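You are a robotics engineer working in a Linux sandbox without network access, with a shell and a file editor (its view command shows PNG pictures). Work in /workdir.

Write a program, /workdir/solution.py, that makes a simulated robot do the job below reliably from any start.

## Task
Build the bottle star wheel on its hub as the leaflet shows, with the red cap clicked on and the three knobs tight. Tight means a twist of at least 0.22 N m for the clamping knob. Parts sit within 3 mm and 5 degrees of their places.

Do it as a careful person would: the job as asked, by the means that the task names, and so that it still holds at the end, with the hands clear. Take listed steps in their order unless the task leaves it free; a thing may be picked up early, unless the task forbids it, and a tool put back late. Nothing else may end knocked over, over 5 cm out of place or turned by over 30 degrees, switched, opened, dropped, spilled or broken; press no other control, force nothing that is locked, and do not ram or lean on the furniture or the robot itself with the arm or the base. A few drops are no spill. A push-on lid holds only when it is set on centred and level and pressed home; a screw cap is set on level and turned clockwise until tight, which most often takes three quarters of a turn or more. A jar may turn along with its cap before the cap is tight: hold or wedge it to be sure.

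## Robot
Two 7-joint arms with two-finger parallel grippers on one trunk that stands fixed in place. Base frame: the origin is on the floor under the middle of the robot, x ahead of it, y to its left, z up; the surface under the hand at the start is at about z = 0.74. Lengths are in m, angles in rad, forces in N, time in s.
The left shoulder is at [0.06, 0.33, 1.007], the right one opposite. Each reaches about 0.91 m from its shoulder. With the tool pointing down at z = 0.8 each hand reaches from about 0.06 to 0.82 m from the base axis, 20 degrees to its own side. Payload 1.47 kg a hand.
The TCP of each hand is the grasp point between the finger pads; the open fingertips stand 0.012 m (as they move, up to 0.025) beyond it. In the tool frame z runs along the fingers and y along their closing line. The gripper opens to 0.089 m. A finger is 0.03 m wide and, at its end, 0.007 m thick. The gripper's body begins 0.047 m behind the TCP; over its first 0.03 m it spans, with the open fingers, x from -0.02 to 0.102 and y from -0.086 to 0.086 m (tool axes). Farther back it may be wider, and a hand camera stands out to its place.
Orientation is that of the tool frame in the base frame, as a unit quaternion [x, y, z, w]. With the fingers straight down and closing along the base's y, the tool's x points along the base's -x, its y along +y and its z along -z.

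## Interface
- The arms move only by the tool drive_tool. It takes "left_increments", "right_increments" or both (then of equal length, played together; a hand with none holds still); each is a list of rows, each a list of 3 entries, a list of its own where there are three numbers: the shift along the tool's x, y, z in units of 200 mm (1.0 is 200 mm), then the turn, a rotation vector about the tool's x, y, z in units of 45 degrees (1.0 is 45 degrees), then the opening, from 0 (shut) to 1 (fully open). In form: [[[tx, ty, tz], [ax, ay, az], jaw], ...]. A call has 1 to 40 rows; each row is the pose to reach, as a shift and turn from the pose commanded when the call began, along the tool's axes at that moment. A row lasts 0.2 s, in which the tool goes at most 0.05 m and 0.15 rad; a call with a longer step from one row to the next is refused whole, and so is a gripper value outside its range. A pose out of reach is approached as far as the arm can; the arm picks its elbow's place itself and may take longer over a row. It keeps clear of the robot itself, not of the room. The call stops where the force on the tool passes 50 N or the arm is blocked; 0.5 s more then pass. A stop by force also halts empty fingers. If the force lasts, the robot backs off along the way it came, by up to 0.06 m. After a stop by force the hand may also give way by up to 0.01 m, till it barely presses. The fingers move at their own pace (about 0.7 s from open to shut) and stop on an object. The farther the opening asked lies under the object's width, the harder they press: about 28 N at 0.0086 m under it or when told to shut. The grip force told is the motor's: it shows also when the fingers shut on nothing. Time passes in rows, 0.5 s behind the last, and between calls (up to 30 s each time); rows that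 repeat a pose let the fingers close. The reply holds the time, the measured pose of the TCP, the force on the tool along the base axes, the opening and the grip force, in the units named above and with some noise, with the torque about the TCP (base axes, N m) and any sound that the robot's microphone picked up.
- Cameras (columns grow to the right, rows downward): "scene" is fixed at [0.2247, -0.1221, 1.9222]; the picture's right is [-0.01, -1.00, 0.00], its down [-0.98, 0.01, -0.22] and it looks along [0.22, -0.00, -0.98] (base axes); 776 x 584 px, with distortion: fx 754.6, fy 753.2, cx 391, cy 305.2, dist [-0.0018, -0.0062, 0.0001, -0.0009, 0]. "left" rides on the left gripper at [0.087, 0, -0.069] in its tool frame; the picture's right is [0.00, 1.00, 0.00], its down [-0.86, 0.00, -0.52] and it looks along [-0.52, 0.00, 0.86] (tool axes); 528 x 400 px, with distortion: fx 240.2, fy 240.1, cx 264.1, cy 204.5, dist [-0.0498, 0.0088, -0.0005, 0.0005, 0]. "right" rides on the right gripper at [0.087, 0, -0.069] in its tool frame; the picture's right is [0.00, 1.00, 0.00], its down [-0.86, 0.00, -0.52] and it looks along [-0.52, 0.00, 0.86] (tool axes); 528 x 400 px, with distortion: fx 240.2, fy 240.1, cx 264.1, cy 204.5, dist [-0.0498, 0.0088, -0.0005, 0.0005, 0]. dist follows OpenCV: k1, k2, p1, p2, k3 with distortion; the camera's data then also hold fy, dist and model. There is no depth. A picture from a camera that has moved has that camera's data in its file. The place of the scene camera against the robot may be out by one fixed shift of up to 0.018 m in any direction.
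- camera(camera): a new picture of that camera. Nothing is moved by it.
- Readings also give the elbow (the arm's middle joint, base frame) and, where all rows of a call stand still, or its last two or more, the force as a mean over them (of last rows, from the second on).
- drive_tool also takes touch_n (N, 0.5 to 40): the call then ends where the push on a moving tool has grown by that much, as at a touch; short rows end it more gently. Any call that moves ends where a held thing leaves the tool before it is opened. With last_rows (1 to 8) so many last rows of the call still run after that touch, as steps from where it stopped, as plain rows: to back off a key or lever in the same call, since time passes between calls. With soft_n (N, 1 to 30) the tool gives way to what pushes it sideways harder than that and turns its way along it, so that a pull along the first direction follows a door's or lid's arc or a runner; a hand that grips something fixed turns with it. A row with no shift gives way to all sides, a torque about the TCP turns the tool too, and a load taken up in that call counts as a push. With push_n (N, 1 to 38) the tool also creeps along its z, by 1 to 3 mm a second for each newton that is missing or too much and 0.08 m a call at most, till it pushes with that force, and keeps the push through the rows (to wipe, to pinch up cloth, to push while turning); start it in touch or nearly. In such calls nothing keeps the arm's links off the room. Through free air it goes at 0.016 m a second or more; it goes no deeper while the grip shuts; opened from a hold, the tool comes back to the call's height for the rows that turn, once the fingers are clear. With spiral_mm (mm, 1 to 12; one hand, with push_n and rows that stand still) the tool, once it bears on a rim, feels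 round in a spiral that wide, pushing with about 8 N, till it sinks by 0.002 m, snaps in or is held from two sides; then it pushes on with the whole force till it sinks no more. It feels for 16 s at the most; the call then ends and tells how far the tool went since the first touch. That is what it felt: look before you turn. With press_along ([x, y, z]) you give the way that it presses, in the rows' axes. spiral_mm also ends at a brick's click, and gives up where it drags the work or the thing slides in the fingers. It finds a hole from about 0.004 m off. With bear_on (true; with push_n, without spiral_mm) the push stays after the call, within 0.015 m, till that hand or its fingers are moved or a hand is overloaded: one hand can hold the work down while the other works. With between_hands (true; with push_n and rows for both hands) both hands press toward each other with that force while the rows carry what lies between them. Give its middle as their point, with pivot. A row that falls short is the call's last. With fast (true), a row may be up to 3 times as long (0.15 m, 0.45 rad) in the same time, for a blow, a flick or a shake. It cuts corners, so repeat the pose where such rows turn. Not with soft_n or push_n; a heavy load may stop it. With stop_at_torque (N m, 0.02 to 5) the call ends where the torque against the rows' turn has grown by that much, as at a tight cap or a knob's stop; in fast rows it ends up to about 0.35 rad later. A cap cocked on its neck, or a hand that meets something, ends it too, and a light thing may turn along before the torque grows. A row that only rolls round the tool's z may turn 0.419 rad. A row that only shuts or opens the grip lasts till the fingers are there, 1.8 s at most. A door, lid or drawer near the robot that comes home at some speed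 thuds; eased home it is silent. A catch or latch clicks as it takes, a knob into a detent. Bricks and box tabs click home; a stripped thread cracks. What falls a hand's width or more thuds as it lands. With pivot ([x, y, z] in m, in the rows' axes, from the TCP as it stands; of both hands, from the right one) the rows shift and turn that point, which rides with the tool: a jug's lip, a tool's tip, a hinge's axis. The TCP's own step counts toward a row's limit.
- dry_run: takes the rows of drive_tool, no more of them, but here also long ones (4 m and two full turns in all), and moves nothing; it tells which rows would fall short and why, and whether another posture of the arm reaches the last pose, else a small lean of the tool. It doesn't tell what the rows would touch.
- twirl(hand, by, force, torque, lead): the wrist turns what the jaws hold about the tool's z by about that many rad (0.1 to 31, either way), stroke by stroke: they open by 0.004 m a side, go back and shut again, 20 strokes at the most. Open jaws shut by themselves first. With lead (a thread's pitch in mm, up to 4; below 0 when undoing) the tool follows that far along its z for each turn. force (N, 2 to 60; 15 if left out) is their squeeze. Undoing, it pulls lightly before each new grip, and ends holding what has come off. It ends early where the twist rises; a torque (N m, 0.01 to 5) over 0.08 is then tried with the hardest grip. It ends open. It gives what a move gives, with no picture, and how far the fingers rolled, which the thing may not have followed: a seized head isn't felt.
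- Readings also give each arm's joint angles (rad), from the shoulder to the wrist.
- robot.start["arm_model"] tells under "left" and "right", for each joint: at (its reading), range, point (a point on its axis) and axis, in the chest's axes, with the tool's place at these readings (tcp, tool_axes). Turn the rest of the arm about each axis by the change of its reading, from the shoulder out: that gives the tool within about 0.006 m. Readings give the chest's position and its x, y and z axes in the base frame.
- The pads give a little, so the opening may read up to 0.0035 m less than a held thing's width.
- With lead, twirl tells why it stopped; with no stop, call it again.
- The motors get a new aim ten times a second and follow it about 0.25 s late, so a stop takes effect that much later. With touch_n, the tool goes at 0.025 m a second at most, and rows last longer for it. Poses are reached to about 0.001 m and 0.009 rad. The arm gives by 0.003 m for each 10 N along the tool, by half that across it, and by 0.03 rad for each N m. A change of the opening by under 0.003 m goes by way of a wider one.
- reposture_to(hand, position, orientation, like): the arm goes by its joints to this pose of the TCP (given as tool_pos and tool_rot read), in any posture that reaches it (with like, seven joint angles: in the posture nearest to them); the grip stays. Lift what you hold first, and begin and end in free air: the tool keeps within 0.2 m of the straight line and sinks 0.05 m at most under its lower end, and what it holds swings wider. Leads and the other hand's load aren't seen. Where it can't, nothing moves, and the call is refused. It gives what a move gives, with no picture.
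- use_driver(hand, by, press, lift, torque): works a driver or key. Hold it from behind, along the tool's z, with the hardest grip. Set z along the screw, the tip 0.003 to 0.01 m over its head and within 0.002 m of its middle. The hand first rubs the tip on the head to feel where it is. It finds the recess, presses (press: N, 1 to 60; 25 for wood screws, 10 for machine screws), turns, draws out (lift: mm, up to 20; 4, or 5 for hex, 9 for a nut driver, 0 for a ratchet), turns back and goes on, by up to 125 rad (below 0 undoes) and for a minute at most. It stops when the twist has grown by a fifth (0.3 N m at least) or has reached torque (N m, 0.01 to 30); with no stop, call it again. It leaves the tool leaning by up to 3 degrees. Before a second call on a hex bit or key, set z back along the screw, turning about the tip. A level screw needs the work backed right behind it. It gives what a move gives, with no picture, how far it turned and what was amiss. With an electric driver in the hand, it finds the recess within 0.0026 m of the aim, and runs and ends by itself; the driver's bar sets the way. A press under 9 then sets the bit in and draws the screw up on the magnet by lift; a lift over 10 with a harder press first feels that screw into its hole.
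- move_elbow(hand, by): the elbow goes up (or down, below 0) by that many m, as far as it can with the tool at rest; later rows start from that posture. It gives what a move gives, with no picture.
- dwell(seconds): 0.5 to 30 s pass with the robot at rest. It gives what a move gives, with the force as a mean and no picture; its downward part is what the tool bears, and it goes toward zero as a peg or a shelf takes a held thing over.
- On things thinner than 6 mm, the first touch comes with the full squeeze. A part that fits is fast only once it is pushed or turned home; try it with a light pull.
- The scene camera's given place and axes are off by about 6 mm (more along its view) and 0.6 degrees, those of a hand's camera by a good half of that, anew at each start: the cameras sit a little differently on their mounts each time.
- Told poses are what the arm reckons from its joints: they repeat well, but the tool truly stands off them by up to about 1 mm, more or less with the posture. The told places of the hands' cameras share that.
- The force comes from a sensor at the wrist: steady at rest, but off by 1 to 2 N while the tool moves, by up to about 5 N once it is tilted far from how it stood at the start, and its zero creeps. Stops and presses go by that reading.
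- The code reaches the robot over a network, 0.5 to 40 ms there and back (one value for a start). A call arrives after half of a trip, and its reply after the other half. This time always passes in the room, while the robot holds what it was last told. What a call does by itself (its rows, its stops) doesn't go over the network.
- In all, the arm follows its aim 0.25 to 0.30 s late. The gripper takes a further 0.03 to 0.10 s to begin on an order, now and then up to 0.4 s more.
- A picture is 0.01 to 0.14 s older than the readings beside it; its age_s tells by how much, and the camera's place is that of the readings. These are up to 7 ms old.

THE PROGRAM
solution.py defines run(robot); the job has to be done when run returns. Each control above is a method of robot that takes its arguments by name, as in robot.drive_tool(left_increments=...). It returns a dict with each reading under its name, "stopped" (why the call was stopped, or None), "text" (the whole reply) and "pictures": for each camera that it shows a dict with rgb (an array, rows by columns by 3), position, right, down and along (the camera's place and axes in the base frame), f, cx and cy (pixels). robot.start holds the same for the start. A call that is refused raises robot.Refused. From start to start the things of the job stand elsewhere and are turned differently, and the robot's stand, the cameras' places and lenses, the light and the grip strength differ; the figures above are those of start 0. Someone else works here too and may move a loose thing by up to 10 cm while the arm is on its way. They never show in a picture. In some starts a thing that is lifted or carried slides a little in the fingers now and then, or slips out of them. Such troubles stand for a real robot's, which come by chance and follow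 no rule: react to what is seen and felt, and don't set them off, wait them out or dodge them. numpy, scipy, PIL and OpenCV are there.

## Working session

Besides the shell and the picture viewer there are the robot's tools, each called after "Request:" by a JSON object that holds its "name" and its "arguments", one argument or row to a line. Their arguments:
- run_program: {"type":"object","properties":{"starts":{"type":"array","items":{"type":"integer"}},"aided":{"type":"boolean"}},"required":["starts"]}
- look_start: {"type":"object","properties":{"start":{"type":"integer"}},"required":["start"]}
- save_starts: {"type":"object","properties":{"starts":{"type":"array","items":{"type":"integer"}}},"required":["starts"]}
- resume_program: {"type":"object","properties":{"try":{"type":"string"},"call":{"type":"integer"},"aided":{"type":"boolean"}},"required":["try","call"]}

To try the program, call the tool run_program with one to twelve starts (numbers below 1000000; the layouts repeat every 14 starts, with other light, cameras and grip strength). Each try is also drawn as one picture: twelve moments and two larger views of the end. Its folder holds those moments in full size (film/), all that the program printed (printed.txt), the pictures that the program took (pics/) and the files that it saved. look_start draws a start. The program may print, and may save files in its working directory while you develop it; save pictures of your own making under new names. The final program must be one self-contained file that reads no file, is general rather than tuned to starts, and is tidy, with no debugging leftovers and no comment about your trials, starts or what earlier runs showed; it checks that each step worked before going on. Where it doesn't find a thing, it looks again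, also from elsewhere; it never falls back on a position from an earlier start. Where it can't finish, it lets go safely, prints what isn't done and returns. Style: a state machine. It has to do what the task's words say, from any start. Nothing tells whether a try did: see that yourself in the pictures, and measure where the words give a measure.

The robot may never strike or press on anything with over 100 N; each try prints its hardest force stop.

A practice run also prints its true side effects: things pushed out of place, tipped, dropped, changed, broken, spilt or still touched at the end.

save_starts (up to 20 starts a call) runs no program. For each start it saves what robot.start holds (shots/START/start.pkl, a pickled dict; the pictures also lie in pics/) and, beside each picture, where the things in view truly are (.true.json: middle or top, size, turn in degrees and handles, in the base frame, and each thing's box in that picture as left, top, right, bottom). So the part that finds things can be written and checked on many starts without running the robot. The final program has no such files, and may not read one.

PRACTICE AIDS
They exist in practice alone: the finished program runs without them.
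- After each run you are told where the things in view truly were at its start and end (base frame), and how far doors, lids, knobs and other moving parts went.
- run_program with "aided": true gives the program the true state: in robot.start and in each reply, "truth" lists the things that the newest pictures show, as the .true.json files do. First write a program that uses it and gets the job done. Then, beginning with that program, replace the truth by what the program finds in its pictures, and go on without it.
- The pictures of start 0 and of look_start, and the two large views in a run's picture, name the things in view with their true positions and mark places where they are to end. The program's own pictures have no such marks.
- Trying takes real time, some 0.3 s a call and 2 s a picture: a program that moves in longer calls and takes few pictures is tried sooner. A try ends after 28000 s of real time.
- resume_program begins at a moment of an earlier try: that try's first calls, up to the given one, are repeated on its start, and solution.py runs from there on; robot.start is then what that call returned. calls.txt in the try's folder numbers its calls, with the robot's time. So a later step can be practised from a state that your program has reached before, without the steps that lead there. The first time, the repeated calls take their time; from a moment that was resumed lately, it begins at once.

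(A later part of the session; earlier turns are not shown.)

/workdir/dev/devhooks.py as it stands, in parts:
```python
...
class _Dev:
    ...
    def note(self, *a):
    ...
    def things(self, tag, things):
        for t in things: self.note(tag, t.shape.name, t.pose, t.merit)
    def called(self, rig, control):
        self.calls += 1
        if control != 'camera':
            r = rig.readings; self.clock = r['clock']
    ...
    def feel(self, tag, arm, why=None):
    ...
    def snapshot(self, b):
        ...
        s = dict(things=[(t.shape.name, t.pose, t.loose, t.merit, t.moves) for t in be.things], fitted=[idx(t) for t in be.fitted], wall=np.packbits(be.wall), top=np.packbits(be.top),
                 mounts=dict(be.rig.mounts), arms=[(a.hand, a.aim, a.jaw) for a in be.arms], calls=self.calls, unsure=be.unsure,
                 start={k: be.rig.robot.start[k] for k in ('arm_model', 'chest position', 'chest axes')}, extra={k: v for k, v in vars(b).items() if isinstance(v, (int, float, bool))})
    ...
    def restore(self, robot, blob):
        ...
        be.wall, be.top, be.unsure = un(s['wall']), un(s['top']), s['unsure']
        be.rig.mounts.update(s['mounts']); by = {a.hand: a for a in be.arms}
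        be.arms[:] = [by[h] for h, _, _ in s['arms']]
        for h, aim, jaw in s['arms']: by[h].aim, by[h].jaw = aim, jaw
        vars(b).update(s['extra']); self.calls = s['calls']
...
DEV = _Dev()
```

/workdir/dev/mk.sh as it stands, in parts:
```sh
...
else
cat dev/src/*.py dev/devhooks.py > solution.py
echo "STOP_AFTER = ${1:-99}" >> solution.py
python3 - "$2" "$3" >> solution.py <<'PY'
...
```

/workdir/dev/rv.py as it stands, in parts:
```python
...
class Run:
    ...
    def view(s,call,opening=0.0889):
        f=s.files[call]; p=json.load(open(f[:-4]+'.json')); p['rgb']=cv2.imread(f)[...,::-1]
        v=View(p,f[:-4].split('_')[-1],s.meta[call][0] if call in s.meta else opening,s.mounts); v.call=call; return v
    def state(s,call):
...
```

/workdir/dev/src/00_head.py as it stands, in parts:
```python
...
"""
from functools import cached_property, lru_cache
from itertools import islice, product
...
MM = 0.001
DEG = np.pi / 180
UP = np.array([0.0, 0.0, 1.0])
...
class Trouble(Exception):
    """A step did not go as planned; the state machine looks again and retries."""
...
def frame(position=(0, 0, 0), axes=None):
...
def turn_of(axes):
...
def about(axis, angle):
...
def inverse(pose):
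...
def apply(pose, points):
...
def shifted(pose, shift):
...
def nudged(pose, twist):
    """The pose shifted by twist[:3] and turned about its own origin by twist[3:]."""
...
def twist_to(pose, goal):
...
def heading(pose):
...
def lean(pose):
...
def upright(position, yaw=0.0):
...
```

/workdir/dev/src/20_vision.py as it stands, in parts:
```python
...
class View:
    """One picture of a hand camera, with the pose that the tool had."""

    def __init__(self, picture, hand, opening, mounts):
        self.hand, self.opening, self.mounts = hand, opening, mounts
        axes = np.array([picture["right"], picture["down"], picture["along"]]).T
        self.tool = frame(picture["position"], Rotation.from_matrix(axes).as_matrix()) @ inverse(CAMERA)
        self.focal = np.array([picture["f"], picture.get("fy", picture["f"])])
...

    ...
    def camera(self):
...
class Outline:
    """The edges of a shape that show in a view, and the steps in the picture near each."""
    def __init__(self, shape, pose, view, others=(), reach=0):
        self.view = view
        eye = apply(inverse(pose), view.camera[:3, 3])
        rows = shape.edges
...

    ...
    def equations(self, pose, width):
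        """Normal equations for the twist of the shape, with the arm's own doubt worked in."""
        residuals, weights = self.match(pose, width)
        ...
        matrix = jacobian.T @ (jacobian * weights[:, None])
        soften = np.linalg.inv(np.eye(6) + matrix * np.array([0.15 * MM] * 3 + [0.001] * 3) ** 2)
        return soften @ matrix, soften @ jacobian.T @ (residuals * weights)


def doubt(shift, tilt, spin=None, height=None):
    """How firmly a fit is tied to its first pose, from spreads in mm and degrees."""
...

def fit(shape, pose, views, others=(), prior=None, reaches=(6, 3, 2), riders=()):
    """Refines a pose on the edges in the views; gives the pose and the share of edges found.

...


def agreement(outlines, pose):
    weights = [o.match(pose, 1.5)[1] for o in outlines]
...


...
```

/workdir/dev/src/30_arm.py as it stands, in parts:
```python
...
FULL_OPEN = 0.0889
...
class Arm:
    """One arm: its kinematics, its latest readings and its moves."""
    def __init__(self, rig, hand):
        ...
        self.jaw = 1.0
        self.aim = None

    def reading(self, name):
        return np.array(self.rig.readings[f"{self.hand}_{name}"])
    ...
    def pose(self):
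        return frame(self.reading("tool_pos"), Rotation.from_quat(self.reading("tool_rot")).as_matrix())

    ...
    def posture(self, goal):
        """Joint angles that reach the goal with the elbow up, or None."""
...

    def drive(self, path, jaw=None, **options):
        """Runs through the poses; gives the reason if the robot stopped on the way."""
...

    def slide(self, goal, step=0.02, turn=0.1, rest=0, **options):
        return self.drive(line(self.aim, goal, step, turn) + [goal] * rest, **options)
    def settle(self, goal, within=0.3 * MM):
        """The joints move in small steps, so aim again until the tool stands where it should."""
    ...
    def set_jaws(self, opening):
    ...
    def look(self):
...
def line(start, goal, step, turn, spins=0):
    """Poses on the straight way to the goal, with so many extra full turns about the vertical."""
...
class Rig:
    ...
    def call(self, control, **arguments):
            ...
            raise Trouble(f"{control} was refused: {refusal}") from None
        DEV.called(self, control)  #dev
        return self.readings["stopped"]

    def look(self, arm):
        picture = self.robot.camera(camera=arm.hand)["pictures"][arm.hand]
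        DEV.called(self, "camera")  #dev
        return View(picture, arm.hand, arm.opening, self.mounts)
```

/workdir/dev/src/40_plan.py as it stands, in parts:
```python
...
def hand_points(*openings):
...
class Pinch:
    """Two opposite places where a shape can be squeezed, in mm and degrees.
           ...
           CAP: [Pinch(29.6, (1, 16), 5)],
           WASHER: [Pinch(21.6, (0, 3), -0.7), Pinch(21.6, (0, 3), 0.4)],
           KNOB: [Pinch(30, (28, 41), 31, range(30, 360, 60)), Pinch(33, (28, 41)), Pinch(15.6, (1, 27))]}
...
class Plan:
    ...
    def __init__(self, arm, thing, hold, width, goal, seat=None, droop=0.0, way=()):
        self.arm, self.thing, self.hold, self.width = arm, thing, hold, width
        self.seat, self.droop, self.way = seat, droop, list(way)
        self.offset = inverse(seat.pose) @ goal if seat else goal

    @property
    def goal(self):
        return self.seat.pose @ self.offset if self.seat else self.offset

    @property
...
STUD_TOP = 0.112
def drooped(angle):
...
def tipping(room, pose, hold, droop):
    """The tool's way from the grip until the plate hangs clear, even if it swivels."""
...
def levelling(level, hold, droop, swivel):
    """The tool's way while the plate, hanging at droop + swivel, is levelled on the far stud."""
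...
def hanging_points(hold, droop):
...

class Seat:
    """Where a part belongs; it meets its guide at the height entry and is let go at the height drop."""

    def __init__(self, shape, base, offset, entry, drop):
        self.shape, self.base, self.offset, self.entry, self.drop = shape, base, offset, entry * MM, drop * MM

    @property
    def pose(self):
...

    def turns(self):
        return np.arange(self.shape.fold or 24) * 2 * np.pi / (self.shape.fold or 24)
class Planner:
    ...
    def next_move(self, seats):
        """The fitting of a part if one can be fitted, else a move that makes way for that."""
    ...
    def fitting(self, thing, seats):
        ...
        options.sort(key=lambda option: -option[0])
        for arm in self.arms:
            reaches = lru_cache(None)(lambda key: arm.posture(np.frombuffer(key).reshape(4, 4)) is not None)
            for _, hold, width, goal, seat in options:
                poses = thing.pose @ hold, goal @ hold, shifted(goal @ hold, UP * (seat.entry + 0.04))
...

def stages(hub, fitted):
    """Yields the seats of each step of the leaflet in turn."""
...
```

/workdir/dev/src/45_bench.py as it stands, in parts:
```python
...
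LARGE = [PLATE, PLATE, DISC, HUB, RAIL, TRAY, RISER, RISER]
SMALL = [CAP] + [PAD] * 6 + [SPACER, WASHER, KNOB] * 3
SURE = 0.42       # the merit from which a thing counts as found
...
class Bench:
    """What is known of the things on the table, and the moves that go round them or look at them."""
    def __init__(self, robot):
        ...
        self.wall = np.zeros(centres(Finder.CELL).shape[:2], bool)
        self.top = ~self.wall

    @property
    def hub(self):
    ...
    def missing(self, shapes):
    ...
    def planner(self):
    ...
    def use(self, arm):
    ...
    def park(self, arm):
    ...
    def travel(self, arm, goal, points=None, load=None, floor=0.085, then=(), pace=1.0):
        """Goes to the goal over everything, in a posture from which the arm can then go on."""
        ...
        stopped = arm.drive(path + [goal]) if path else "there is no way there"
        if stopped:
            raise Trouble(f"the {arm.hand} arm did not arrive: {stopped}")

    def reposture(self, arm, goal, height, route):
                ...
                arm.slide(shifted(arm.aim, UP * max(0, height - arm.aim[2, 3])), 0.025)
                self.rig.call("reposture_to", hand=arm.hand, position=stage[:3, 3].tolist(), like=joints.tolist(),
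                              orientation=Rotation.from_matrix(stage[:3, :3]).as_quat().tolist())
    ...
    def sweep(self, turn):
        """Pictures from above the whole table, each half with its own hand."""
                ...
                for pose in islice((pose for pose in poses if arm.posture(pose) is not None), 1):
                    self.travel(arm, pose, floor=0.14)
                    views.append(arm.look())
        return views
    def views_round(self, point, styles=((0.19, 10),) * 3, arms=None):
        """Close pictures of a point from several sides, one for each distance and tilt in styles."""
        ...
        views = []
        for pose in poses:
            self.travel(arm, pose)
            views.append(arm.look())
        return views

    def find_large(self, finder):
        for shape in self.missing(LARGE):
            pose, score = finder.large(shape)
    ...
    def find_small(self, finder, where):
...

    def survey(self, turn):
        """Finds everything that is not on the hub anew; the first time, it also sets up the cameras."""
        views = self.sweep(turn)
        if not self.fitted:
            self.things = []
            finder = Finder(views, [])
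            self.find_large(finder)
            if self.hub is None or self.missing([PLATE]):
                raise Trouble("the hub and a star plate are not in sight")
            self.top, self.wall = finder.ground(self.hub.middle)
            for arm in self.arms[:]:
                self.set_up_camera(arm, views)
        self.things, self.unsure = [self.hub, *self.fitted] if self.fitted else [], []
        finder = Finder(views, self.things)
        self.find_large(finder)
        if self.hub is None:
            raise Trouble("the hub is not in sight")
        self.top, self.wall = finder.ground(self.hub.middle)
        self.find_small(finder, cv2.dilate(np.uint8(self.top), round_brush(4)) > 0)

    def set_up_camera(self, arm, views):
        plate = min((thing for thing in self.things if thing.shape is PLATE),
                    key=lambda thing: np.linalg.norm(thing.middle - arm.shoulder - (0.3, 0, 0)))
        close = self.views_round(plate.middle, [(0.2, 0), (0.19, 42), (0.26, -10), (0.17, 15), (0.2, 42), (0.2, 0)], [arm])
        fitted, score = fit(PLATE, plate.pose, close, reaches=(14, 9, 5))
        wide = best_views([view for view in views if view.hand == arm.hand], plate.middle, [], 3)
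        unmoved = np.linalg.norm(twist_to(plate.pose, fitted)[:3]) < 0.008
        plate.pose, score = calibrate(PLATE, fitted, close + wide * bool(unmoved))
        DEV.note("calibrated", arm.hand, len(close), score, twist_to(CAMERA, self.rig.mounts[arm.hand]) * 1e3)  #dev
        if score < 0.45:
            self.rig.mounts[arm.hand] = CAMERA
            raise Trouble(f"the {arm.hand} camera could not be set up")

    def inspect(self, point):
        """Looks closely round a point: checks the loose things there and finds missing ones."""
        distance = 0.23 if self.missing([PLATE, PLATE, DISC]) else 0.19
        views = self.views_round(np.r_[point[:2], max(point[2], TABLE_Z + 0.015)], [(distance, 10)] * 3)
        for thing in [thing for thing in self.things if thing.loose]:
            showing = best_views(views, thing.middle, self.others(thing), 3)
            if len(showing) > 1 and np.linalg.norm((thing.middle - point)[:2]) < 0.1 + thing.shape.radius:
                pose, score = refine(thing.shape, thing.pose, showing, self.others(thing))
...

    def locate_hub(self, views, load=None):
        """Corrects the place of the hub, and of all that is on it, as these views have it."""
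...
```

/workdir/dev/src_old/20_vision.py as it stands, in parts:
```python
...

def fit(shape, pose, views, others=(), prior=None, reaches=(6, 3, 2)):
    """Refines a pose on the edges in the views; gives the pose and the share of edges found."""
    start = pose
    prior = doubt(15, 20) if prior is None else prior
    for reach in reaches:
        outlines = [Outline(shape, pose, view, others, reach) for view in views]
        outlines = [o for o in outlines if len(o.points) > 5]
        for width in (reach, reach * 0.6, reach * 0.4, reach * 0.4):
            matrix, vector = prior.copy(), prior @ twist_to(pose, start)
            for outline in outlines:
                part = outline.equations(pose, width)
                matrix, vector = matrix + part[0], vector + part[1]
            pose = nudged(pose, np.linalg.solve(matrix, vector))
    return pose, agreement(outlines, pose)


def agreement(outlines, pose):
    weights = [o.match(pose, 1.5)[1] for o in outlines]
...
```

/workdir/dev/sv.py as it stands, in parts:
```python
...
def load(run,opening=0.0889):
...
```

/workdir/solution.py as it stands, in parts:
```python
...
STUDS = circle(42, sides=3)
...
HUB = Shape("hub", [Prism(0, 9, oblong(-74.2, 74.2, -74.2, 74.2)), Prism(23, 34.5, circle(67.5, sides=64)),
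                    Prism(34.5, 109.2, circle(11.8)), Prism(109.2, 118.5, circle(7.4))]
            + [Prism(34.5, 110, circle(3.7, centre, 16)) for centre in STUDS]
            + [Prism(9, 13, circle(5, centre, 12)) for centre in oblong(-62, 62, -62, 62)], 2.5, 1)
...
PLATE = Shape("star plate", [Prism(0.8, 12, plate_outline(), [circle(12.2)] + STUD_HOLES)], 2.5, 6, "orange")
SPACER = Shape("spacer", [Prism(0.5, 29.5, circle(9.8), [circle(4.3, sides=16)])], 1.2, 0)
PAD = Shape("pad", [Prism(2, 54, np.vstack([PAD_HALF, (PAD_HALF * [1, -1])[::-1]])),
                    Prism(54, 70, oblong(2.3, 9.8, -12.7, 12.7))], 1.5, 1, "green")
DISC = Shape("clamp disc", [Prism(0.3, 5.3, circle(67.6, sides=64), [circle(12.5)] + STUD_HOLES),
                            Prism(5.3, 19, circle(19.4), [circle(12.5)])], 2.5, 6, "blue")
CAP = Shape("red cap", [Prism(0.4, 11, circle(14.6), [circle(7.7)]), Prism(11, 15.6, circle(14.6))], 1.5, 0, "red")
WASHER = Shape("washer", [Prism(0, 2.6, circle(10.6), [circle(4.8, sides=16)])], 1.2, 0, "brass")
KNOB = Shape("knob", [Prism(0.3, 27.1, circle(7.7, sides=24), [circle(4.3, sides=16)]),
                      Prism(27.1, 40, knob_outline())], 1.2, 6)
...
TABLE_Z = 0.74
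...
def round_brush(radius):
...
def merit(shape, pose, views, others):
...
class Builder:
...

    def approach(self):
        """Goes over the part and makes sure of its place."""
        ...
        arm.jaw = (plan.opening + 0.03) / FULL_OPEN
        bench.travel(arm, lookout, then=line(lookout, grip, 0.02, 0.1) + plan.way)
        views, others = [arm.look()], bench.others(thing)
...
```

View /workdir/view/a.png

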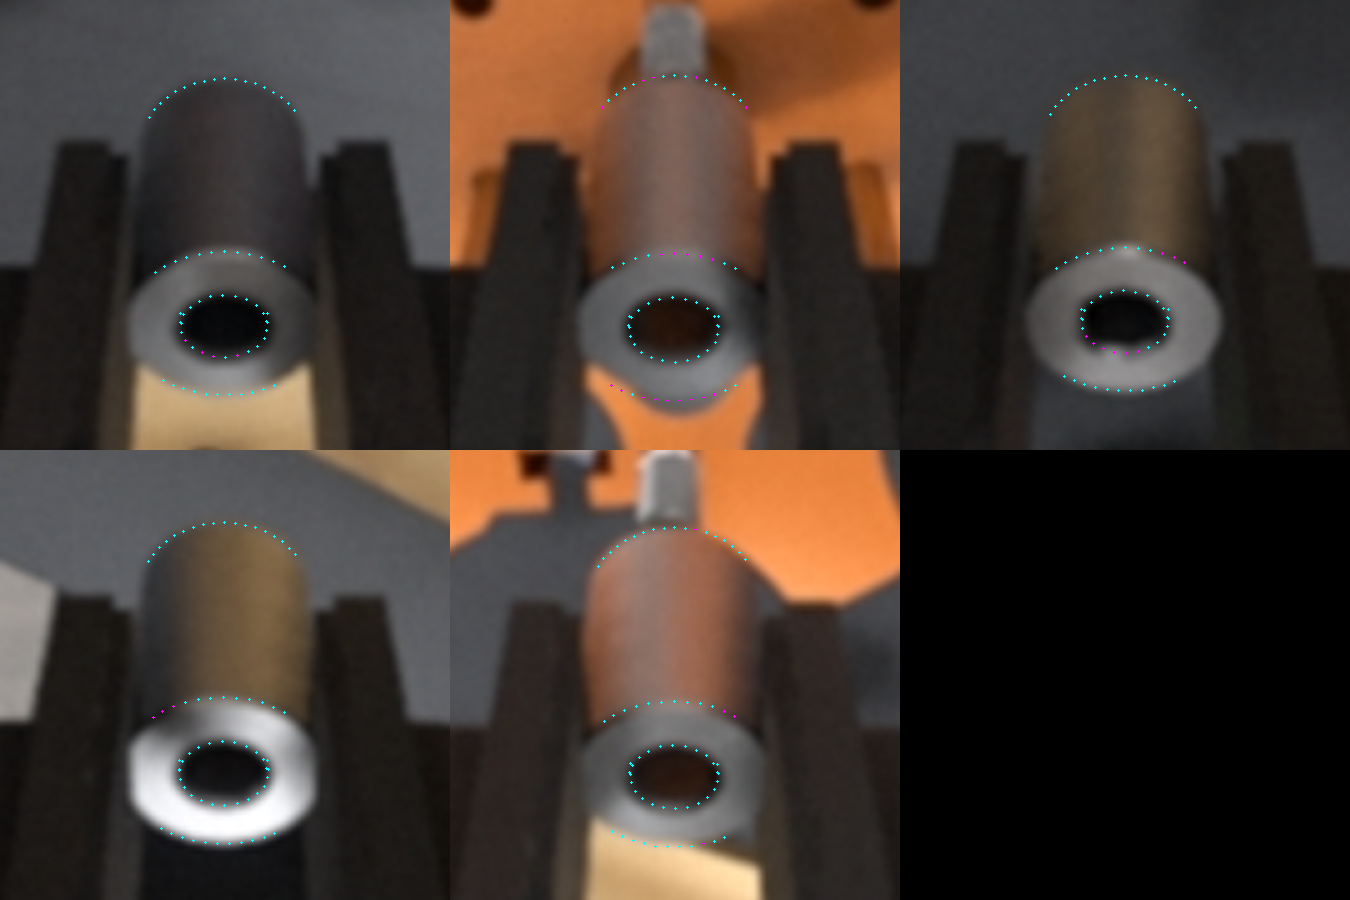

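```bash
cd /workdir
python3 - <<'EOF'
p='dev/src/20_vision.py'; s=open(p).read()
old=s[s.index('def fit(shape, pose, views'):s.index('def agreement(')]
new='''def fit(shape, pose, views, others=(), prior=None, reaches=(6, 3, 2)):
    """Refines a pose on the edges in the views; gives the pose and the share of edges found."""
    start = pose
    prior = doubt(15, 20) if prior is None else prior
    for reach in reaches:
        outlines = [Outline(shape, pose, view, others, reach) for view in views]
        outlines = [o for o in outlines if len(o.points) > 5]
        for width in (reach, reach * 0.6, reach * 0.4, reach * 0.4):
            matrix, vector = prior.copy(), prior @ twist_to(pose, start)
            for outline in outlines:
                part = outline.equations(pose, width)
                matrix, vector = matrix + part[0], vector + part[1]
            pose = nudged(pose, np.linalg.solve(matrix, vector))
    return pose, agreement(outlines, pose)


'''
s=s.replace(old,new)
s=s.replace('''        self.view = view
        eye = apply(inverse(pose), view.camera[:3, 3])''','''        self.view, self.shape = view, shape
        eye = apply(inverse(pose), view.camera[:3, 3])''')
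s=s.replace('''        """Normal equations for the twist of the shape, with the arm's own doubt worked in."""''','''        """Normal equations for the twist of the shape, allowing for the arm's error and a blurred size."""''')
s=s.replace('''        soften = np.linalg.inv(np.eye(6) + matrix * np.array([0.15 * MM] * 3 + [0.001] * 3) ** 2)
''','''        depth = np.r_[apply(pose, self.shape.middle) - self.view.camera[:3, 3], 0, 0, 0] * 0.3 * MM / self.shape.reach
        spread = np.diag(np.array([0.15 * MM] * 3 + [0.001] * 3) ** 2) + np.outer(depth, depth)
        soften = np.linalg.inv(np.eye(6) + matrix @ spread)
''')
s=s.replace('''    def __init__(self, picture, hand, opening, mounts):''','''    def __init__(self, picture, hand, opening, mounts, offset=0):''')
s=s.replace('''frame(picture["position"], Rotation''','''frame(np.add(picture["position"], offset), Rotation''')
open(p,'w').write(s)

p='dev/src/30_arm.py'; s=open(p).read()
s=s.replace('''        self.aim = None

''','''        self.offset = np.zeros(3)     # from where the arm reckons its tool to be to where it is
        self.aim = self.pose

''')
s=s.replace('''frame(self.reading("tool_pos"), Rotation''','''frame(self.reading("tool_pos") + self.offset, Rotation''')
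s=s.replace('''        for arm in self.arms:
            arm.aim = arm.pose
''','''        self.heard = ""
''')
s=s.replace('''        DEV.called(self, control)  #dev
''','''        self.heard += str(self.readings.get("heard", ""))
        DEV.called(self, control)  #dev
''')
s=s.replace('''        DEV.called(self, "camera")  #dev
        return View(picture, arm.hand, arm.opening, self.mounts)''','''        DEV.called(self, "camera", arm)  #dev
        return View(picture, arm.hand, arm.opening, self.mounts, arm.offset)''')
old=s[s.index('    def drive(self, path'):s.index('    def slide(self')]
new='''    def _play(self, poses, **options):
        steps = [inverse(self.aim) @ pose for pose in poses]
        rows = [[(s[:3, 3] / 0.2).tolist(), (turn_of(s[:3, :3]) / (45 * DEG)).tolist(), self.jaw] for s in steps]
        return self.rig.call("drive_tool", **{f"{self.hand}_increments": rows}, **options)

    def drive(self, path, jaw=None, **options):
        """Runs through the poses; gives the reason if the robot stopped or fell short on the way."""
        if jaw is not None:
            self.jaw = float(np.clip(jaw / FULL_OPEN, 0, 1))
        for first in range(0, len(path), 40):
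            chunk = path[first:first + 40]
            stopped = self._play(chunk, **options)
            miss = twist_to(chunk[-1], self.pose)
            size = np.linalg.norm(miss[:3]) + 0.1 * np.linalg.norm(miss[3:])
            self.aim = self.pose if stopped or size > 0.005 else nudged(chunk[-1], 0.25 * miss)
            if size > 0.005 and not stopped: DEV.note("   MISS", miss * 1e3, self.joints, self.rig.readings["text"][:200].replace("\\n", "|"))  #dev
            if stopped or size > 0.015:
                return stopped or "it fell short"
        return None

    def push(self, newtons, rows, **options):
        """Pushes along the tool with this force, and then eases off."""
        stopped = self._play([self.aim] * rows, push_n=newtons, **options)
        DEV.feel("   pushed", self, stopped)  #dev
        self._play([self.aim] * 3, push_n=1)
        self.aim = self.pose

'''
s=s.replace(old,new)
open(p,'w').write(s)

p='dev/devhooks.py'; s=open(p).read()
s=s.replace("def called(self, rig, control):\n        self.calls += 1\n","def called(self, rig, control, arm=None):\n        self.calls += 1\n        if arm:\n            with open('views.txt', 'a') as f: f.write(' '.join(map(str, [self.calls, arm.opening, *arm.offset, *arm.joints])) + '\\n')\n")
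s=s.replace("arms=[(a.hand, a.aim, a.jaw) for a in be.arms]","arms=[(a.hand, a.aim, a.jaw, a.offset) for a in be.arms]")
s=s.replace("[by[h] for h, _, _ in s['arms']]","[by[a[0]] for a in s['arms']]")
s=s.replace("for h, aim, jaw in s['arms']: by[h].aim, by[h].jaw = aim, jaw","for h, aim, jaw, off in s['arms']: by[h].aim, by[h].jaw, by[h].offset = aim, jaw, off")
open(p,'w').write(s)
p='dev/rv.py'; s=open(p).read()
s=s.replace("opening,s.mounts); v.call","opening,s.mounts,s.meta[call][1:4] if call in s.meta else 0); v.call")
open(p,'w').write(s)

p='dev/src/40_plan.py'; s=open(p).read()
s=s.replace("[Pinch(21.6, (0, 3), -0.7), Pinch(21.6, (0, 3), 0.4)]","[Pinch(21.6, (0, 3), -2.5), Pinch(21.6, (0, 3), 0.4)]")
s=s.replace('''        self.seat, self.droop, self.way = seat, droop, list(way)
        self.offset = inverse(seat.pose) @ goal if seat else goal

    @property
    def goal(self):
        return self.seat.pose @ self.offset if self.seat else self.offset
''','''        self.goal, self.seat, self.droop, self.way = goal, seat, droop, list(way)
''')
old=s[s.index('class Seat:'):s.index('    def turns(self):')]
new='''class Seat:
    """Where a part belongs; it meets its guide entry mm higher, and is let go drop mm higher."""

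    def __init__(self, shape, pose, entry, drop):
        self.shape, self.pose, self.entry, self.drop = shape, pose, entry * MM, drop * MM

'''
s=s.replace(old,new)
old=s[s.index('def stages(hub, fitted):'):]
new='''def leaflet(hub):
    """The seats of each step of the leaflet, for a hub at this pose."""
    def on_studs(shape, height, drop):
        return [Seat(shape, hub @ frame(np.r_[stud, height] * MM), STUD_TOP / MM - height, drop) for stud in STUDS]

    def on_post(shape, height, entry, drop):
        return [Seat(shape, hub @ frame(UP * height * MM), entry - height, drop)]

    slots = [Seat(PAD, hub @ about("z", angle * DEG) @ frame((0.0699, 0, 0.035)), 54, 0.5) for angle in range(30, 360, 60)]
    return [on_post(PLATE, 35, 112, 1), on_studs(SPACER, 47, 0.5), on_post(PLATE, 77, 112, 1), slots,
            on_post(DISC, 89, 112, 0.5), on_post(CAP, 110, 120, 0), on_studs(WASHER, 95, 4.5), on_studs(KNOB, 97.6, 0)]


def open_seats(hub, fitted):
    """The free seats of the first step of the leaflet that is not complete."""
    for seats in leaflet(hub.pose):
        free = [seat for seat in seats if not any(
            thing.shape is seat.shape and np.linalg.norm(twist_to(thing.pose, seat.pose)[:3]) < 0.015 for thing in fitted)]
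        if free:
            return free
    return []
'''
s=s.replace(old,new)
open(p,'w').write(s)

p='dev/src/45_bench.py'; s=open(p).read()
old=s[s.index('    def survey(self, turn):'):s.index('    def set_up_camera(')]
new='''    def survey(self, turn):
        """Finds all that is not on the hub anew; the first time, it also sets up the cameras and arms."""
        views = self.sweep(turn)
        if not self.ready:
            self.things = []
            finder = Finder(views, [])
            self.find_large(finder)
            if self.hub is None or self.missing([PLATE]):
                raise Trouble("the hub and a star plate are not in sight")
            self.top, self.wall = finder.ground(self.hub.middle)
            self.set_up_arms(views)
        self.things, self.unsure = [self.hub, *self.fitted], []
        finder = Finder(views, self.things)
        self.find_large(finder)
        self.top, self.wall = finder.ground(self.hub.middle)
        self.find_small(finder, cv2.dilate(np.uint8(self.top), round_brush(4)) > 0)

    def set_up_arms(self, views):
        """Finds how each camera sits, and corrects the arms so that both have the hub at one place."""
        hub, seen = self.hub, {}
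        for arm in self.arms[:]:
            self.set_up_camera(arm, views)
            close = self.views_round(hub.middle, [(0.2, 10)] * 3, [arm])
            poses = [fit(HUB, hub.pose @ about("z", turn), close, self.others(hub), doubt(5, 0.3, 3), (10, 5, 3, 2))
                     for turn in np.arange(4) * np.pi / 2]
            seen[arm], score = max(poses, key=lambda entry: entry[1])
            DEV.note("hub seen", arm.hand, len(close), seen[arm], np.array([entry[1] for entry in poses]))  #dev
            if score < 0.3:
                raise Trouble(f"the {arm.hand} camera does not make out the hub")
        first, second = seen.values()
        middle = nudged(first, twist_to(first, second) / 2)
        hub.pose = upright((*middle[:2, 3], TABLE_Z), heading(middle))
        for arm, pose in seen.items():
            shift = hub.pose[:3, 3] - pose[:3, 3]
            arm.offset, arm.aim = arm.offset + shift, shifted(arm.aim, shift)
            for view in (view for view in views if view.hand == arm.hand):
                view.tool = shifted(view.tool, shift)
        self.ready = True

'''
s=s.replace(old,new)
s=s.replace('''        self.top = ~self.wall
''','''        self.top = ~self.wall
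        self.ready = False
''')
old=s[s.index('    def locate_hub('):]
new='''    def correction(self, views, load):
        """The small move from where the wheel is known to be to where these views have it."""
        top = [thing for thing in self.fitted if thing.shape in (PLATE, DISC)][-1:] or [self.hub]
        pose, score = fit(top[0].shape, top[0].pose, views, self.others(top[0], load) + [load], doubt(1, 0.4, 0.7), (5, 3, 2))
        change = twist_to(top[0].pose, pose)
        DEV.note("  wheel", change * 1e3, score)  #dev
        return pose @ inverse(top[0].pose) if score > 0.45 and np.linalg.norm(change[:3]) < 0.003 else np.eye(4)
'''
s=s.replace(old,new)
s=s.replace('''position=stage[:3, 3].tolist(), like''','''position=(stage[:3, 3] - arm.offset).tolist(), like''')
s=s.replace('''        for pose in poses:
            self.travel(arm, pose)
            views.append(arm.look())
        return views

    def find_large''','''        for pose in poses:
            with suppress(Trouble):
                self.travel(arm, pose)
                views.append(arm.look())
        return views

    def find_large''')
s=s.replace('''                    self.travel(arm, pose, floor=0.14)
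                    views.append(arm.look())''','''                    with suppress(Trouble):
                        self.travel(arm, pose, floor=0.14)
                        views.append(arm.look())''')
s=s.replace('''        if stopped:
            raise Trouble(f"the {arm.hand} arm did not''','''        if stopped:
            DEV.note("NOT ARRIVED", stopped, goal, arm.pose, arm.joints)  #dev
            raise Trouble(f"the {arm.hand} arm did not''')
open(p,'w').write(s)
p='dev/src/00_head.py'; s=open(p).read()
s=s.replace("from functools import","from contextlib import suppress\nfrom functools import")
open(p,'w').write(s)
p='dev/devhooks.py'; s=open(p).read()
s=s.replace("be.rig.mounts.update(s['mounts']);","be.ready = True; be.rig.mounts.update(s['mounts']);")
open(p,'w').write(s)
EOF
cat > dev/src/50_build.py <<'EOF'


# ---------------------------------------------------------------- the state machine

MOST_TROUBLES = 30
MOST_SURVEYS = 6
PAD_MIDDLE = frame((0, 0, 0.018))     # where the fingers squeeze a part, along the tool's axes


def grip_doubt(tool, pose, spreads):
    """A prior for a held thing, from spreads along and about the tool's axes in mm and degrees."""
    back, lever = tool[:3, :3].T, (tool @ PAD_MIDDLE - pose)[:3, 3]
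    link = np.block([[back, back @ np.cross(lever, np.eye(3))], [np.zeros((3, 3)), back]])
    return link.T @ np.diag(1 / (np.array(spreads) * ([MM] * 3 + [DEG] * 3)) ** 2) @ link


class Builder:
    """Each state is a method that does one step, checks it and returns the next state."""

    def __init__(self, robot):
        self.bench = Bench(robot)
        self.plan = self.load = self.source = self.first_view = None
        self.surveys = self.troubles = self.put_backs = 0

    @property
    def arm(self):
        return self.bench.arms[0]

    def run(self, state):
        while state:
            try:
                DEV.note("==", state.__name__)  #dev
                state = state()
            except Trouble as trouble:
                DEV.note("TROUBLE", trouble)  #dev
                print(f"Setback: {trouble}.")
                self.troubles += 1
                state = self.recover

    # -- finding and choosing

    def survey(self):
        if self.surveys == MOST_SURVEYS:
            return self.give_up
        self.surveys += 1
        self.bench.survey(self.surveys - 1)
        return self.examine

    def examine(self):
        """A close look at each part that is doubtful or not upright, and wherever a missing one may be."""
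        bench = self.bench
        for thing in [thing for thing in bench.things if thing.loose and thing.shape in SMALL]:
            if thing in bench.things and (thing.merit < SURE or lean(thing.pose) > 12 * DEG):
                DEV.note("examine", thing.shape.name, thing.pose, thing.merit)  #dev
                bench.things.remove(thing)
                bench.inspect(thing.middle)
        for spot in bench.unsure[:6]:
            if bench.missing(SMALL):
                DEV.note("examine spot", spot, [s.name for s in bench.missing(SMALL)])  #dev
                bench.inspect(np.r_[spot, TABLE_Z])
        DEV.things("KNOWN", bench.things)  #dev
        return self.survey if bench.missing(SMALL + [PLATE, PLATE, DISC]) and self.surveys == 1 else self.choose

    def choose(self):
        bench, self.plan = self.bench, None
        DEV.snapshot(self)  #dev
        seats = open_seats(bench.hub, bench.fitted)
        if not seats or len(bench.fitted) >= STOP_AFTER:
            return self.finish
        if not any(thing.loose and thing.shape is seats[0].shape for thing in bench.things):
            return self.survey
        self.plan = bench.planner().next_move(seats)
        DEV.note("PLAN", self.plan.arm.hand, self.plan.thing.shape.name, self.plan.thing.pose, "->", self.plan.goal, "seat" if self.plan.seat else "table", "w", self.plan.width * 1e3, "droop", self.plan.droop / DEG, "tool", self.plan.thing.pose @ self.plan.hold)  #dev
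        return self.approach

    # -- taking a part

    def lookouts(self):
        """Two tool poses just over the part, some way apart, from which the camera sees it."""
        plan, room = self.plan, self.bench.room()
        grip, points = plan.thing.pose @ plan.hold, hand_points(plan.opening + 0.03)
        poses = [shifted(grip @ frame((0, aside, -0.025)), UP * 0.02) for aside in (0, 0.07, -0.07)]
        near, *beside = [shifted(pose, UP * max(0, room.lack(apply(pose, points), 8) + 0.012)) for pose in poses]
        return min(beside, key=lambda pose: pose[2, 3] + 0.2 * np.linalg.norm(pose[:3, 3] - plan.arm.shoulder)
                   + (plan.arm.posture(pose) is None)), near

    def approach(self):
        """Goes over the part and makes sure of its place."""
        bench, plan = self.bench, self.plan
        arm, thing = plan.arm, plan.thing
        bench.use(arm)
        arm.jaw = (plan.opening + 0.03) / FULL_OPEN
        beside, near = self.lookouts()
        onward = line(near, thing.pose @ plan.hold, 0.02, 0.1) + plan.way
        bench.travel(arm, beside, then=line(beside, near, 0.02, 0.1) + onward)
        views, others = [arm.look()], bench.others(thing)
        bench.travel(arm, near, floor=0, close=True)
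        views.append(arm.look())
        pose = fit(thing.shape, thing.pose, views, others, doubt(3, 1 + 4 * np.sin(lean(thing.pose)), 5), (8, 4, 2))[0]
        score, change = merit(thing.shape, pose, views[1:], others), twist_to(thing.pose, pose)
        DEV.note("  seen", change * 1e3, score)  #dev
        if score < 0.33:
            raise Trouble(f"the {thing.shape.name} is not where it was")
        thing.pose = pose
        return self.grip if np.linalg.norm(change[:3]) < 0.005 else self.choose

    def grip(self):
        plan, arm = self.plan, self.arm
        grip = plan.thing.pose @ plan.hold
        arm.slide(shifted(grip, UP * (arm.aim[2, 3] - grip[2, 3])), 0.01, rest=1, jaw=plan.opening)
        stopped = arm.slide(grip, 0.005, rest=1, touch_n=6)
        if stopped and arm.pose[2, 3] > grip[2, 3] + 1.5 * MM:
            DEV.feel("  blocked", arm, stopped)  #dev
            raise Trouble(f"the fingers met something on the way down to the {plan.thing.shape.name}")
        arm.set_jaws(0)
        DEV.feel("  gripped", arm, stopped)  #dev
        if not -0.005 < arm.opening - plan.width < 0.0045:
            raise Trouble(f"the fingers did not close on the {plan.thing.shape.name} as they should")
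        landed = inverse(grip) @ arm.pose
        plan.hold = plan.hold @ frame(landed[:3, 3] * (1, 0, 1))
        self.load, self.source, self.put_backs = plan.thing, plan.thing.pose, 0
        return self.tip_plate if plan.thing.shape is PLATE else self.lift

    def lift(self):
        plan, arm = self.plan, self.arm
        self.carry(line(arm.aim, shifted(arm.aim, UP * 0.03), 0.008, 0.1))
        self.measure_hold(arm.look(), (0.6, 0.5, 0.6, 0.4, 1.2, 0.7))
        return self.align if plan.seat else self.set_down

    def carry(self, path, **options):
        stopped = self.arm.drive(path + path[-1:], **options)
        if stopped:
            DEV.feel("  carry", self.arm, stopped)  #dev
            raise Trouble(f"the {self.load.shape.name} was held up or lost on its way")

    def measure_hold(self, view, spreads=(0.3, 0.3, 0.4, 0.2, 0.5, 0.4)):
        """Finds how the part sits in the fingers; it may have slid or turned there."""
        plan, shape = self.plan, self.load.shape
        if self.arm.opening < plan.width - 0.006:
            raise Trouble(f"the {shape.name} slipped out of the fingers")
        held = inverse(plan.hold)
        guesses = [(view.tool @ held, spreads, 0.1)]
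        guesses += [(shifted(view.tool @ PAD_MIDDLE @ about("y", turn * DEG) @ inverse(PAD_MIDDLE) @ held, -UP * drop * MM),
                     (2, 0.5, 4, 0.5, 10, 1.5), 0) for drop, turn in product((0, 6), (0, -15, 15))]
        found = []
        for guess, widths, bonus in guesses:
            pose, score = fit(shape, guess, [view], (), grip_doubt(view.tool, guess, widths), (6, 3, 2))
            found.append((score + bonus, pose))
            if found[0][0] > 0.72:
                break
        score, pose = max(found, key=lambda entry: entry[0])
        DEV.note("  hold", twist_to(held, inverse(view.tool) @ pose) * 1e3, np.array([entry[0] for entry in found]))  #dev
        if score < 0.3:
            raise Trouble(f"the {shape.name} does not show in the fingers")
        self.load.pose, plan.hold = pose, inverse(pose) @ view.tool

    # -- setting a part down on the table

    def set_down(self):
        bench, plan, arm, thing = self.bench, self.plan, self.arm, self.load
        above = shifted(plan.goal, UP * 0.02) @ plan.hold
        bench.travel(arm, above, plan.points(), thing, then=[plan.goal @ plan.hold])
        with suppress(Trouble):
            self.measure_hold(arm.look())
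        arm.slide(shifted(plan.goal, UP * 0.008) @ plan.hold, 0.01)
        stopped = arm.slide(shifted(plan.goal, -UP * 0.004) @ plan.hold, 0.002, touch_n=3)
        DEV.feel("  landed", arm, stopped)  #dev
        DEV.note("  above table", (arm.pose @ inverse(plan.hold))[2, 3] * 1e3 - plan.goal[2, 3] * 1e3)  #dev
        thing.moves += 1
        self.let_go(plan.goal)
        views, others = [arm.look()], bench.others(thing)
        pose = fit(thing.shape, thing.pose, views, others, doubt(3, 0.5 + 4 * np.sin(lean(thing.pose)), 15, 0.7), (8, 4, 2))[0]
        score = merit(thing.shape, pose, views, others)
        DEV.note("  set down", twist_to(thing.pose, pose) * 1e3, score)  #dev
        if score < SURE:
            raise Trouble(f"the {thing.shape.name} did not stay where it was set down")
        thing.pose = pose
        return self.choose

    def let_go(self, pose):
        """Opens the fingers, and rises until they are clear of the part at this pose."""
        arm, thing = self.arm, self.load
        arm.set_jaws(self.plan.opening)
        thing.pose, self.load = pose, None
        lack = self.bench.room().lack(apply(arm.aim, hand_points(self.plan.opening + 0.03)), 8)
        arm.slide(shifted(arm.aim, UP * max(lack + 0.012, 0.035)), 0.012)
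        arm.drive([arm.aim] * 2, jaw=self.plan.opening + 0.03)

    # -- fitting a small part

    def align(self):
        """Brings the part over its seat."""
        bench, plan, arm = self.bench, self.plan, self.arm
        above = shifted(plan.goal, UP * (plan.seat.entry - plan.seat.drop + 0.008)) @ plan.hold
        bench.travel(arm, above, plan.points(), self.load, then=line(above, plan.goal @ plan.hold, 0.02, 0.1))
        return self.insert

    def insert(self):
        """Measures the part and its seat in one picture, and lowers it; if it sticks, feels its way."""
        bench, plan, arm, shape = self.bench, self.plan, self.arm, self.load.shape
        depth = plan.seat.entry - plan.seat.drop
        for attempt in range(4):
            view = arm.look()
            self.measure_hold(view)
            correction = bench.correction([view], self.load)
            entry, goal = (correction @ shifted(plan.goal, UP * rise) @ plan.hold for rise in (depth + 0.003, 0))
            arm.settle(entry)
            stopped = arm.slide(shifted(arm.aim, (goal - entry)[:3, 3]), 0.004, rest=1, touch_n=8)
            DEV.feel("  inserted", arm, stopped)  #dev
            DEV.note("  short", twist_to(goal, arm.pose) * 1e3)  #dev
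            allowed = {CAP: 0.007, KNOB: 0.009}.get(shape, 0.002)
            if arm.pose[2, 3] - goal[2, 3] > allowed and shape is not WASHER:
                if arm.pose[2, 3] - goal[2, 3] < depth - 0.006:
                    arm.push(18, 8, soft_n=3)
                elif attempt:
                    arm.push(10, 2, spiral_mm=3)
                DEV.note("  short", twist_to(goal, arm.pose) * 1e3)  #dev
            seated = arm.pose[2, 3] - goal[2, 3] < allowed + 0.001
            if seated and shape is WASHER:
                self.measure_hold(arm.look())
                seated = lean(self.load.pose) < 8 * DEG and self.load.pose[2, 3] < plan.goal[2, 3] + 0.005
            if seated:
                return {CAP: self.press_cap, KNOB: self.screw_knob}.get(shape, self.release)
            self.carry(line(arm.aim, shifted(arm.aim, UP * (entry[2, 3] + 0.005 - arm.aim[2, 3])), 0.006, 0.1))
        raise Trouble(f"the {shape.name} does not go onto its seat")

    def release(self):
        self.let_go(frame(self.plan.seat.pose[:3, 3], self.plan.goal[:3, :3]))
        return self.check

    def press_cap(self):
        rig = self.bench.rig
        rig.heard = ""
        for newtons in (25, 35):
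            self.arm.push(newtons, 8)
            if rig.heard:
                return self.release
        raise Trouble("the red cap did not click")

    def screw_knob(self):
        arm = self.arm
        for _ in range(2):
            stopped = self.bench.rig.call("twirl", hand=arm.hand, by=31, force=20, torque=0.35, lead=1.25)
            arm.aim = arm.pose
            DEV.feel("  twirled", arm, stopped)  #dev
            DEV.note("  short", twist_to(self.plan.goal @ self.plan.hold, arm.pose) * 1e3, stopped)  #dev
            if stopped:
                break
        return self.release

    def check(self):
        """Sees that the part sits on its seat."""
        bench, thing = self.bench, self.plan.thing
        views, others = [self.arm.look()], bench.others(thing)
        for closer in (False, True):
            views = bench.views_round(thing.middle) if closer else views
            expected = bench.correction(views, thing) @ thing.pose
            poses = [fit(thing.shape, expected @ about("z", turn * DEG), views, others, doubt(0.7, 1, 10, 2), (5, 3, 2))[0]
                     for turn in ((0, 20, 40) if thing.shape is KNOB else (0,))]
            score, pose = max(((merit(thing.shape, pose, views, others), pose) for pose in poses), key=lambda entry: entry[0])
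            error = twist_to(expected, pose)
            DEV.note("  CHECK", thing.shape.name, error * 1e3, score)  #dev
            if score > 0.33 and np.linalg.norm(error[:3]) < 0.0025 and np.linalg.norm(error[3:5]) < 4 * DEG:
                thing.loose = False
                bench.fitted.append(thing)
                return self.choose
        raise Trouble(f"the {thing.shape.name} does not sit on its seat")

    # -- fitting a star plate

    def measure_swivel(self, view, swivels):
        """Finds how the plate sits in the fingers; gives how far it has swivelled there, if that shows."""
        plan = self.plan
        if self.arm.opening < 0.015:
            raise Trouble("the star plate slipped out of the fingers")
        found = []
        for swivel in swivels:
            guess = view.tool @ inverse(plan.hold) @ drooped(swivel * DEG)
            found.append(fit(PLATE, guess, [view], (), grip_doubt(view.tool, guess, (4, 1, 4, 1, 8, 2)), (24, 12, 6, 3, 2)))
            if found[-1][1] > 0.55:
                break
        pose, score = max(found, key=lambda entry: entry[1])
        hold = inverse(pose) @ view.tool
        swivel = turn_of((hold @ inverse(plan.hold))[:3, :3])[1]
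        DEV.note("  swivel", swivel / DEG, twist_to(plan.hold, drooped(swivel) @ hold) * 1e3, np.array([entry[1] for entry in found]), "op", self.arm.opening * 1e3)  #dev
        if score < 0.3:
            return None
        self.load.pose, plan.hold = pose, drooped(swivel) @ hold
        return swivel

    def on_stud_tops(self):
        return shifted(self.plan.goal, UP * (TABLE_Z + STUD_TOP - self.plan.goal[2, 3]))

    def tip_plate(self):
        self.carry(tipping(self.bench.room(self.load), self.source, self.plan.hold, self.plan.droop))
        self.measure_swivel(self.arm.look(), range(0, int(85 - self.plan.droop / DEG), 8))
        return self.level_plate

    def level_plate(self):
        bench, plan, arm = self.bench, self.plan, self.arm
        down = levelling(self.on_stud_tops(), plan.hold, plan.droop, 60 * DEG - plan.droop)
        bench.travel(arm, down[0], hanging_points(plan.hold, plan.droop), self.load, 0, down, 0.6)
        swivel = self.measure_swivel(arm.look(), range(0, int(85 - plan.droop / DEG), 8))
        swivel = max(60 * DEG - plan.droop, 0 if swivel is None else swivel + 5 * DEG)
        self.carry(levelling(self.on_stud_tops(), plan.hold, plan.droop, swivel), touch_n=12)
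        return self.lower_plate

    def lower_plate(self):
        plan, arm = self.plan, self.arm
        for attempt in range(4):
            if self.measure_swivel(arm.look(), (0, 4, -4, 8)) is None:
                raise Trouble("the star plate does not show in the fingers")
            entry, goal = shifted(self.on_stud_tops(), UP * MM) @ plan.hold, plan.goal @ plan.hold
            arm.settle(entry)
            stopped = arm.slide(shifted(arm.aim, (goal - entry)[:3, 3]), 0.004, rest=1, touch_n=12)
            DEV.feel("  lowered", arm, stopped)  #dev
            DEV.note("  short", twist_to(goal, arm.pose) * 1e3)  #dev
            if arm.pose[2, 3] < (goal[2, 3] + 0.005 if attempt < 2 else entry[2, 3] - 0.016):
                return self.release
            self.carry(line(arm.aim, shifted(arm.aim, UP * (entry[2, 3] - arm.aim[2, 3])), 0.004, 0.1))
        raise Trouble("the star plate does not go onto the studs")

    # -- setbacks and the end

    def recover(self):
        """Frees the hand, and looks for the part that was being handled."""
        bench, arm, plan = self.bench, self.arm, self.plan
        if self.load and arm.opening > 0.6 * plan.width:
            return self.give_up
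        if self.troubles >= MOST_TROUBLES:
            return self.give_up
        if plan is None:
            return self.survey
        thing, self.plan = plan.thing, None
        if self.load:
            thing.pose, self.load = arm.pose @ inverse(plan.hold), None
        arm.set_jaws(max(plan.opening, arm.opening))
        bench.things.remove(thing)
        bench.inspect(np.r_[thing.middle[:2], min(thing.middle[2], TABLE_Z + 0.08)])
        return self.survey if bench.missing([thing.shape] * (LARGE + SMALL).count(thing.shape)) else self.choose

    def give_up(self):
        print("Not done.")

    def finish(self):
        for arm in self.bench.arms:
            self.bench.park(arm)
        print("The star wheel is built.")


def run(robot):
    builder = Builder(robot)
    builder.run(builder.survey)
EOF
python3 - <<'EOF'
p='/workdir/dev/src/45_bench.py'; s=open(p).read()
s=s.replace('''        bench.travel''','''XX''')
open(p,'w').write(s)
p='/workdir/dev/src/50_build.py'; s=open(p).read()
s=s.replace('''        bench.travel(arm, near, floor=0, close=True)
''','''        if arm.drive(line(beside, near, 0.025, 0.1) + [near]):
            raise Trouble(f"the hand met something over the {thing.shape.name}")
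''')
old=s[s.index('        near, *beside = ['):s.index('    def approach(')]
new='''        lacks = [room.lack(np.vstack([apply(step, points) for step in [poses[0]] + line(poses[0], pose, 0.01, 1)]), 8) for pose in poses]
        near, *beside = [shifted(pose, UP * max(0, lack + 0.012)) for pose, lack in zip(poses, lacks)]
        beside = min(beside, key=lambda pose: pose[2, 3] + 0.2 * np.linalg.norm(pose[:3, 3] - plan.arm.shoulder)
                     + (plan.arm.posture(pose) is None))
        return beside, shifted(near, UP * (beside[2, 3] - near[2, 3])), near

'''
s=s.replace(old,new)
s=s.replace('''"""Two tool poses just over the part, some way apart, from which the camera sees it."""''','''"""The tool's way from a place beside the part to one just over it; the camera sees it from both."""''')
s=s.replace('''        beside, near = self.lookouts()
        onward = line(near, thing.pose @ plan.hold, 0.02, 0.1) + plan.way
        bench.travel(arm, beside, then=line(beside, near, 0.02, 0.1) + onward)''','''        beside, over, near = self.lookouts()
        across = line(beside, over, 0.025, 0.1) + line(over, near, 0.02, 0.1)
        bench.travel(arm, beside, then=across + line(near, thing.pose @ plan.hold, 0.02, 0.1) + plan.way)''')
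s=s.replace("if arm.drive(line(beside, near, 0.025, 0.1) + [near]):","if arm.drive(across + [near]):")
s=s.replace("self.plan = self.load = self.source = self.first_view = None","self.plan = self.load = self.source = None")
open(p,'w').write(s)
p='/workdir/dev/mk.sh'; s=open(p).read()
s=s.replace('''echo "STOP_AFTER = ${1:-99}" >> solution.py''','''echo "STOP_AFTER = ${1:-99}; MOST_TROUBLES = ${TROUBLES:-4}; MOST_SURVEYS = ${SURVEYS:-3}" >> solution.py''')
open(p,'w').write(s)
EOF
dev/mk.sh; python3 -m pyflakes solution.py 2>/dev/null | head
```

```text
built 2098
```

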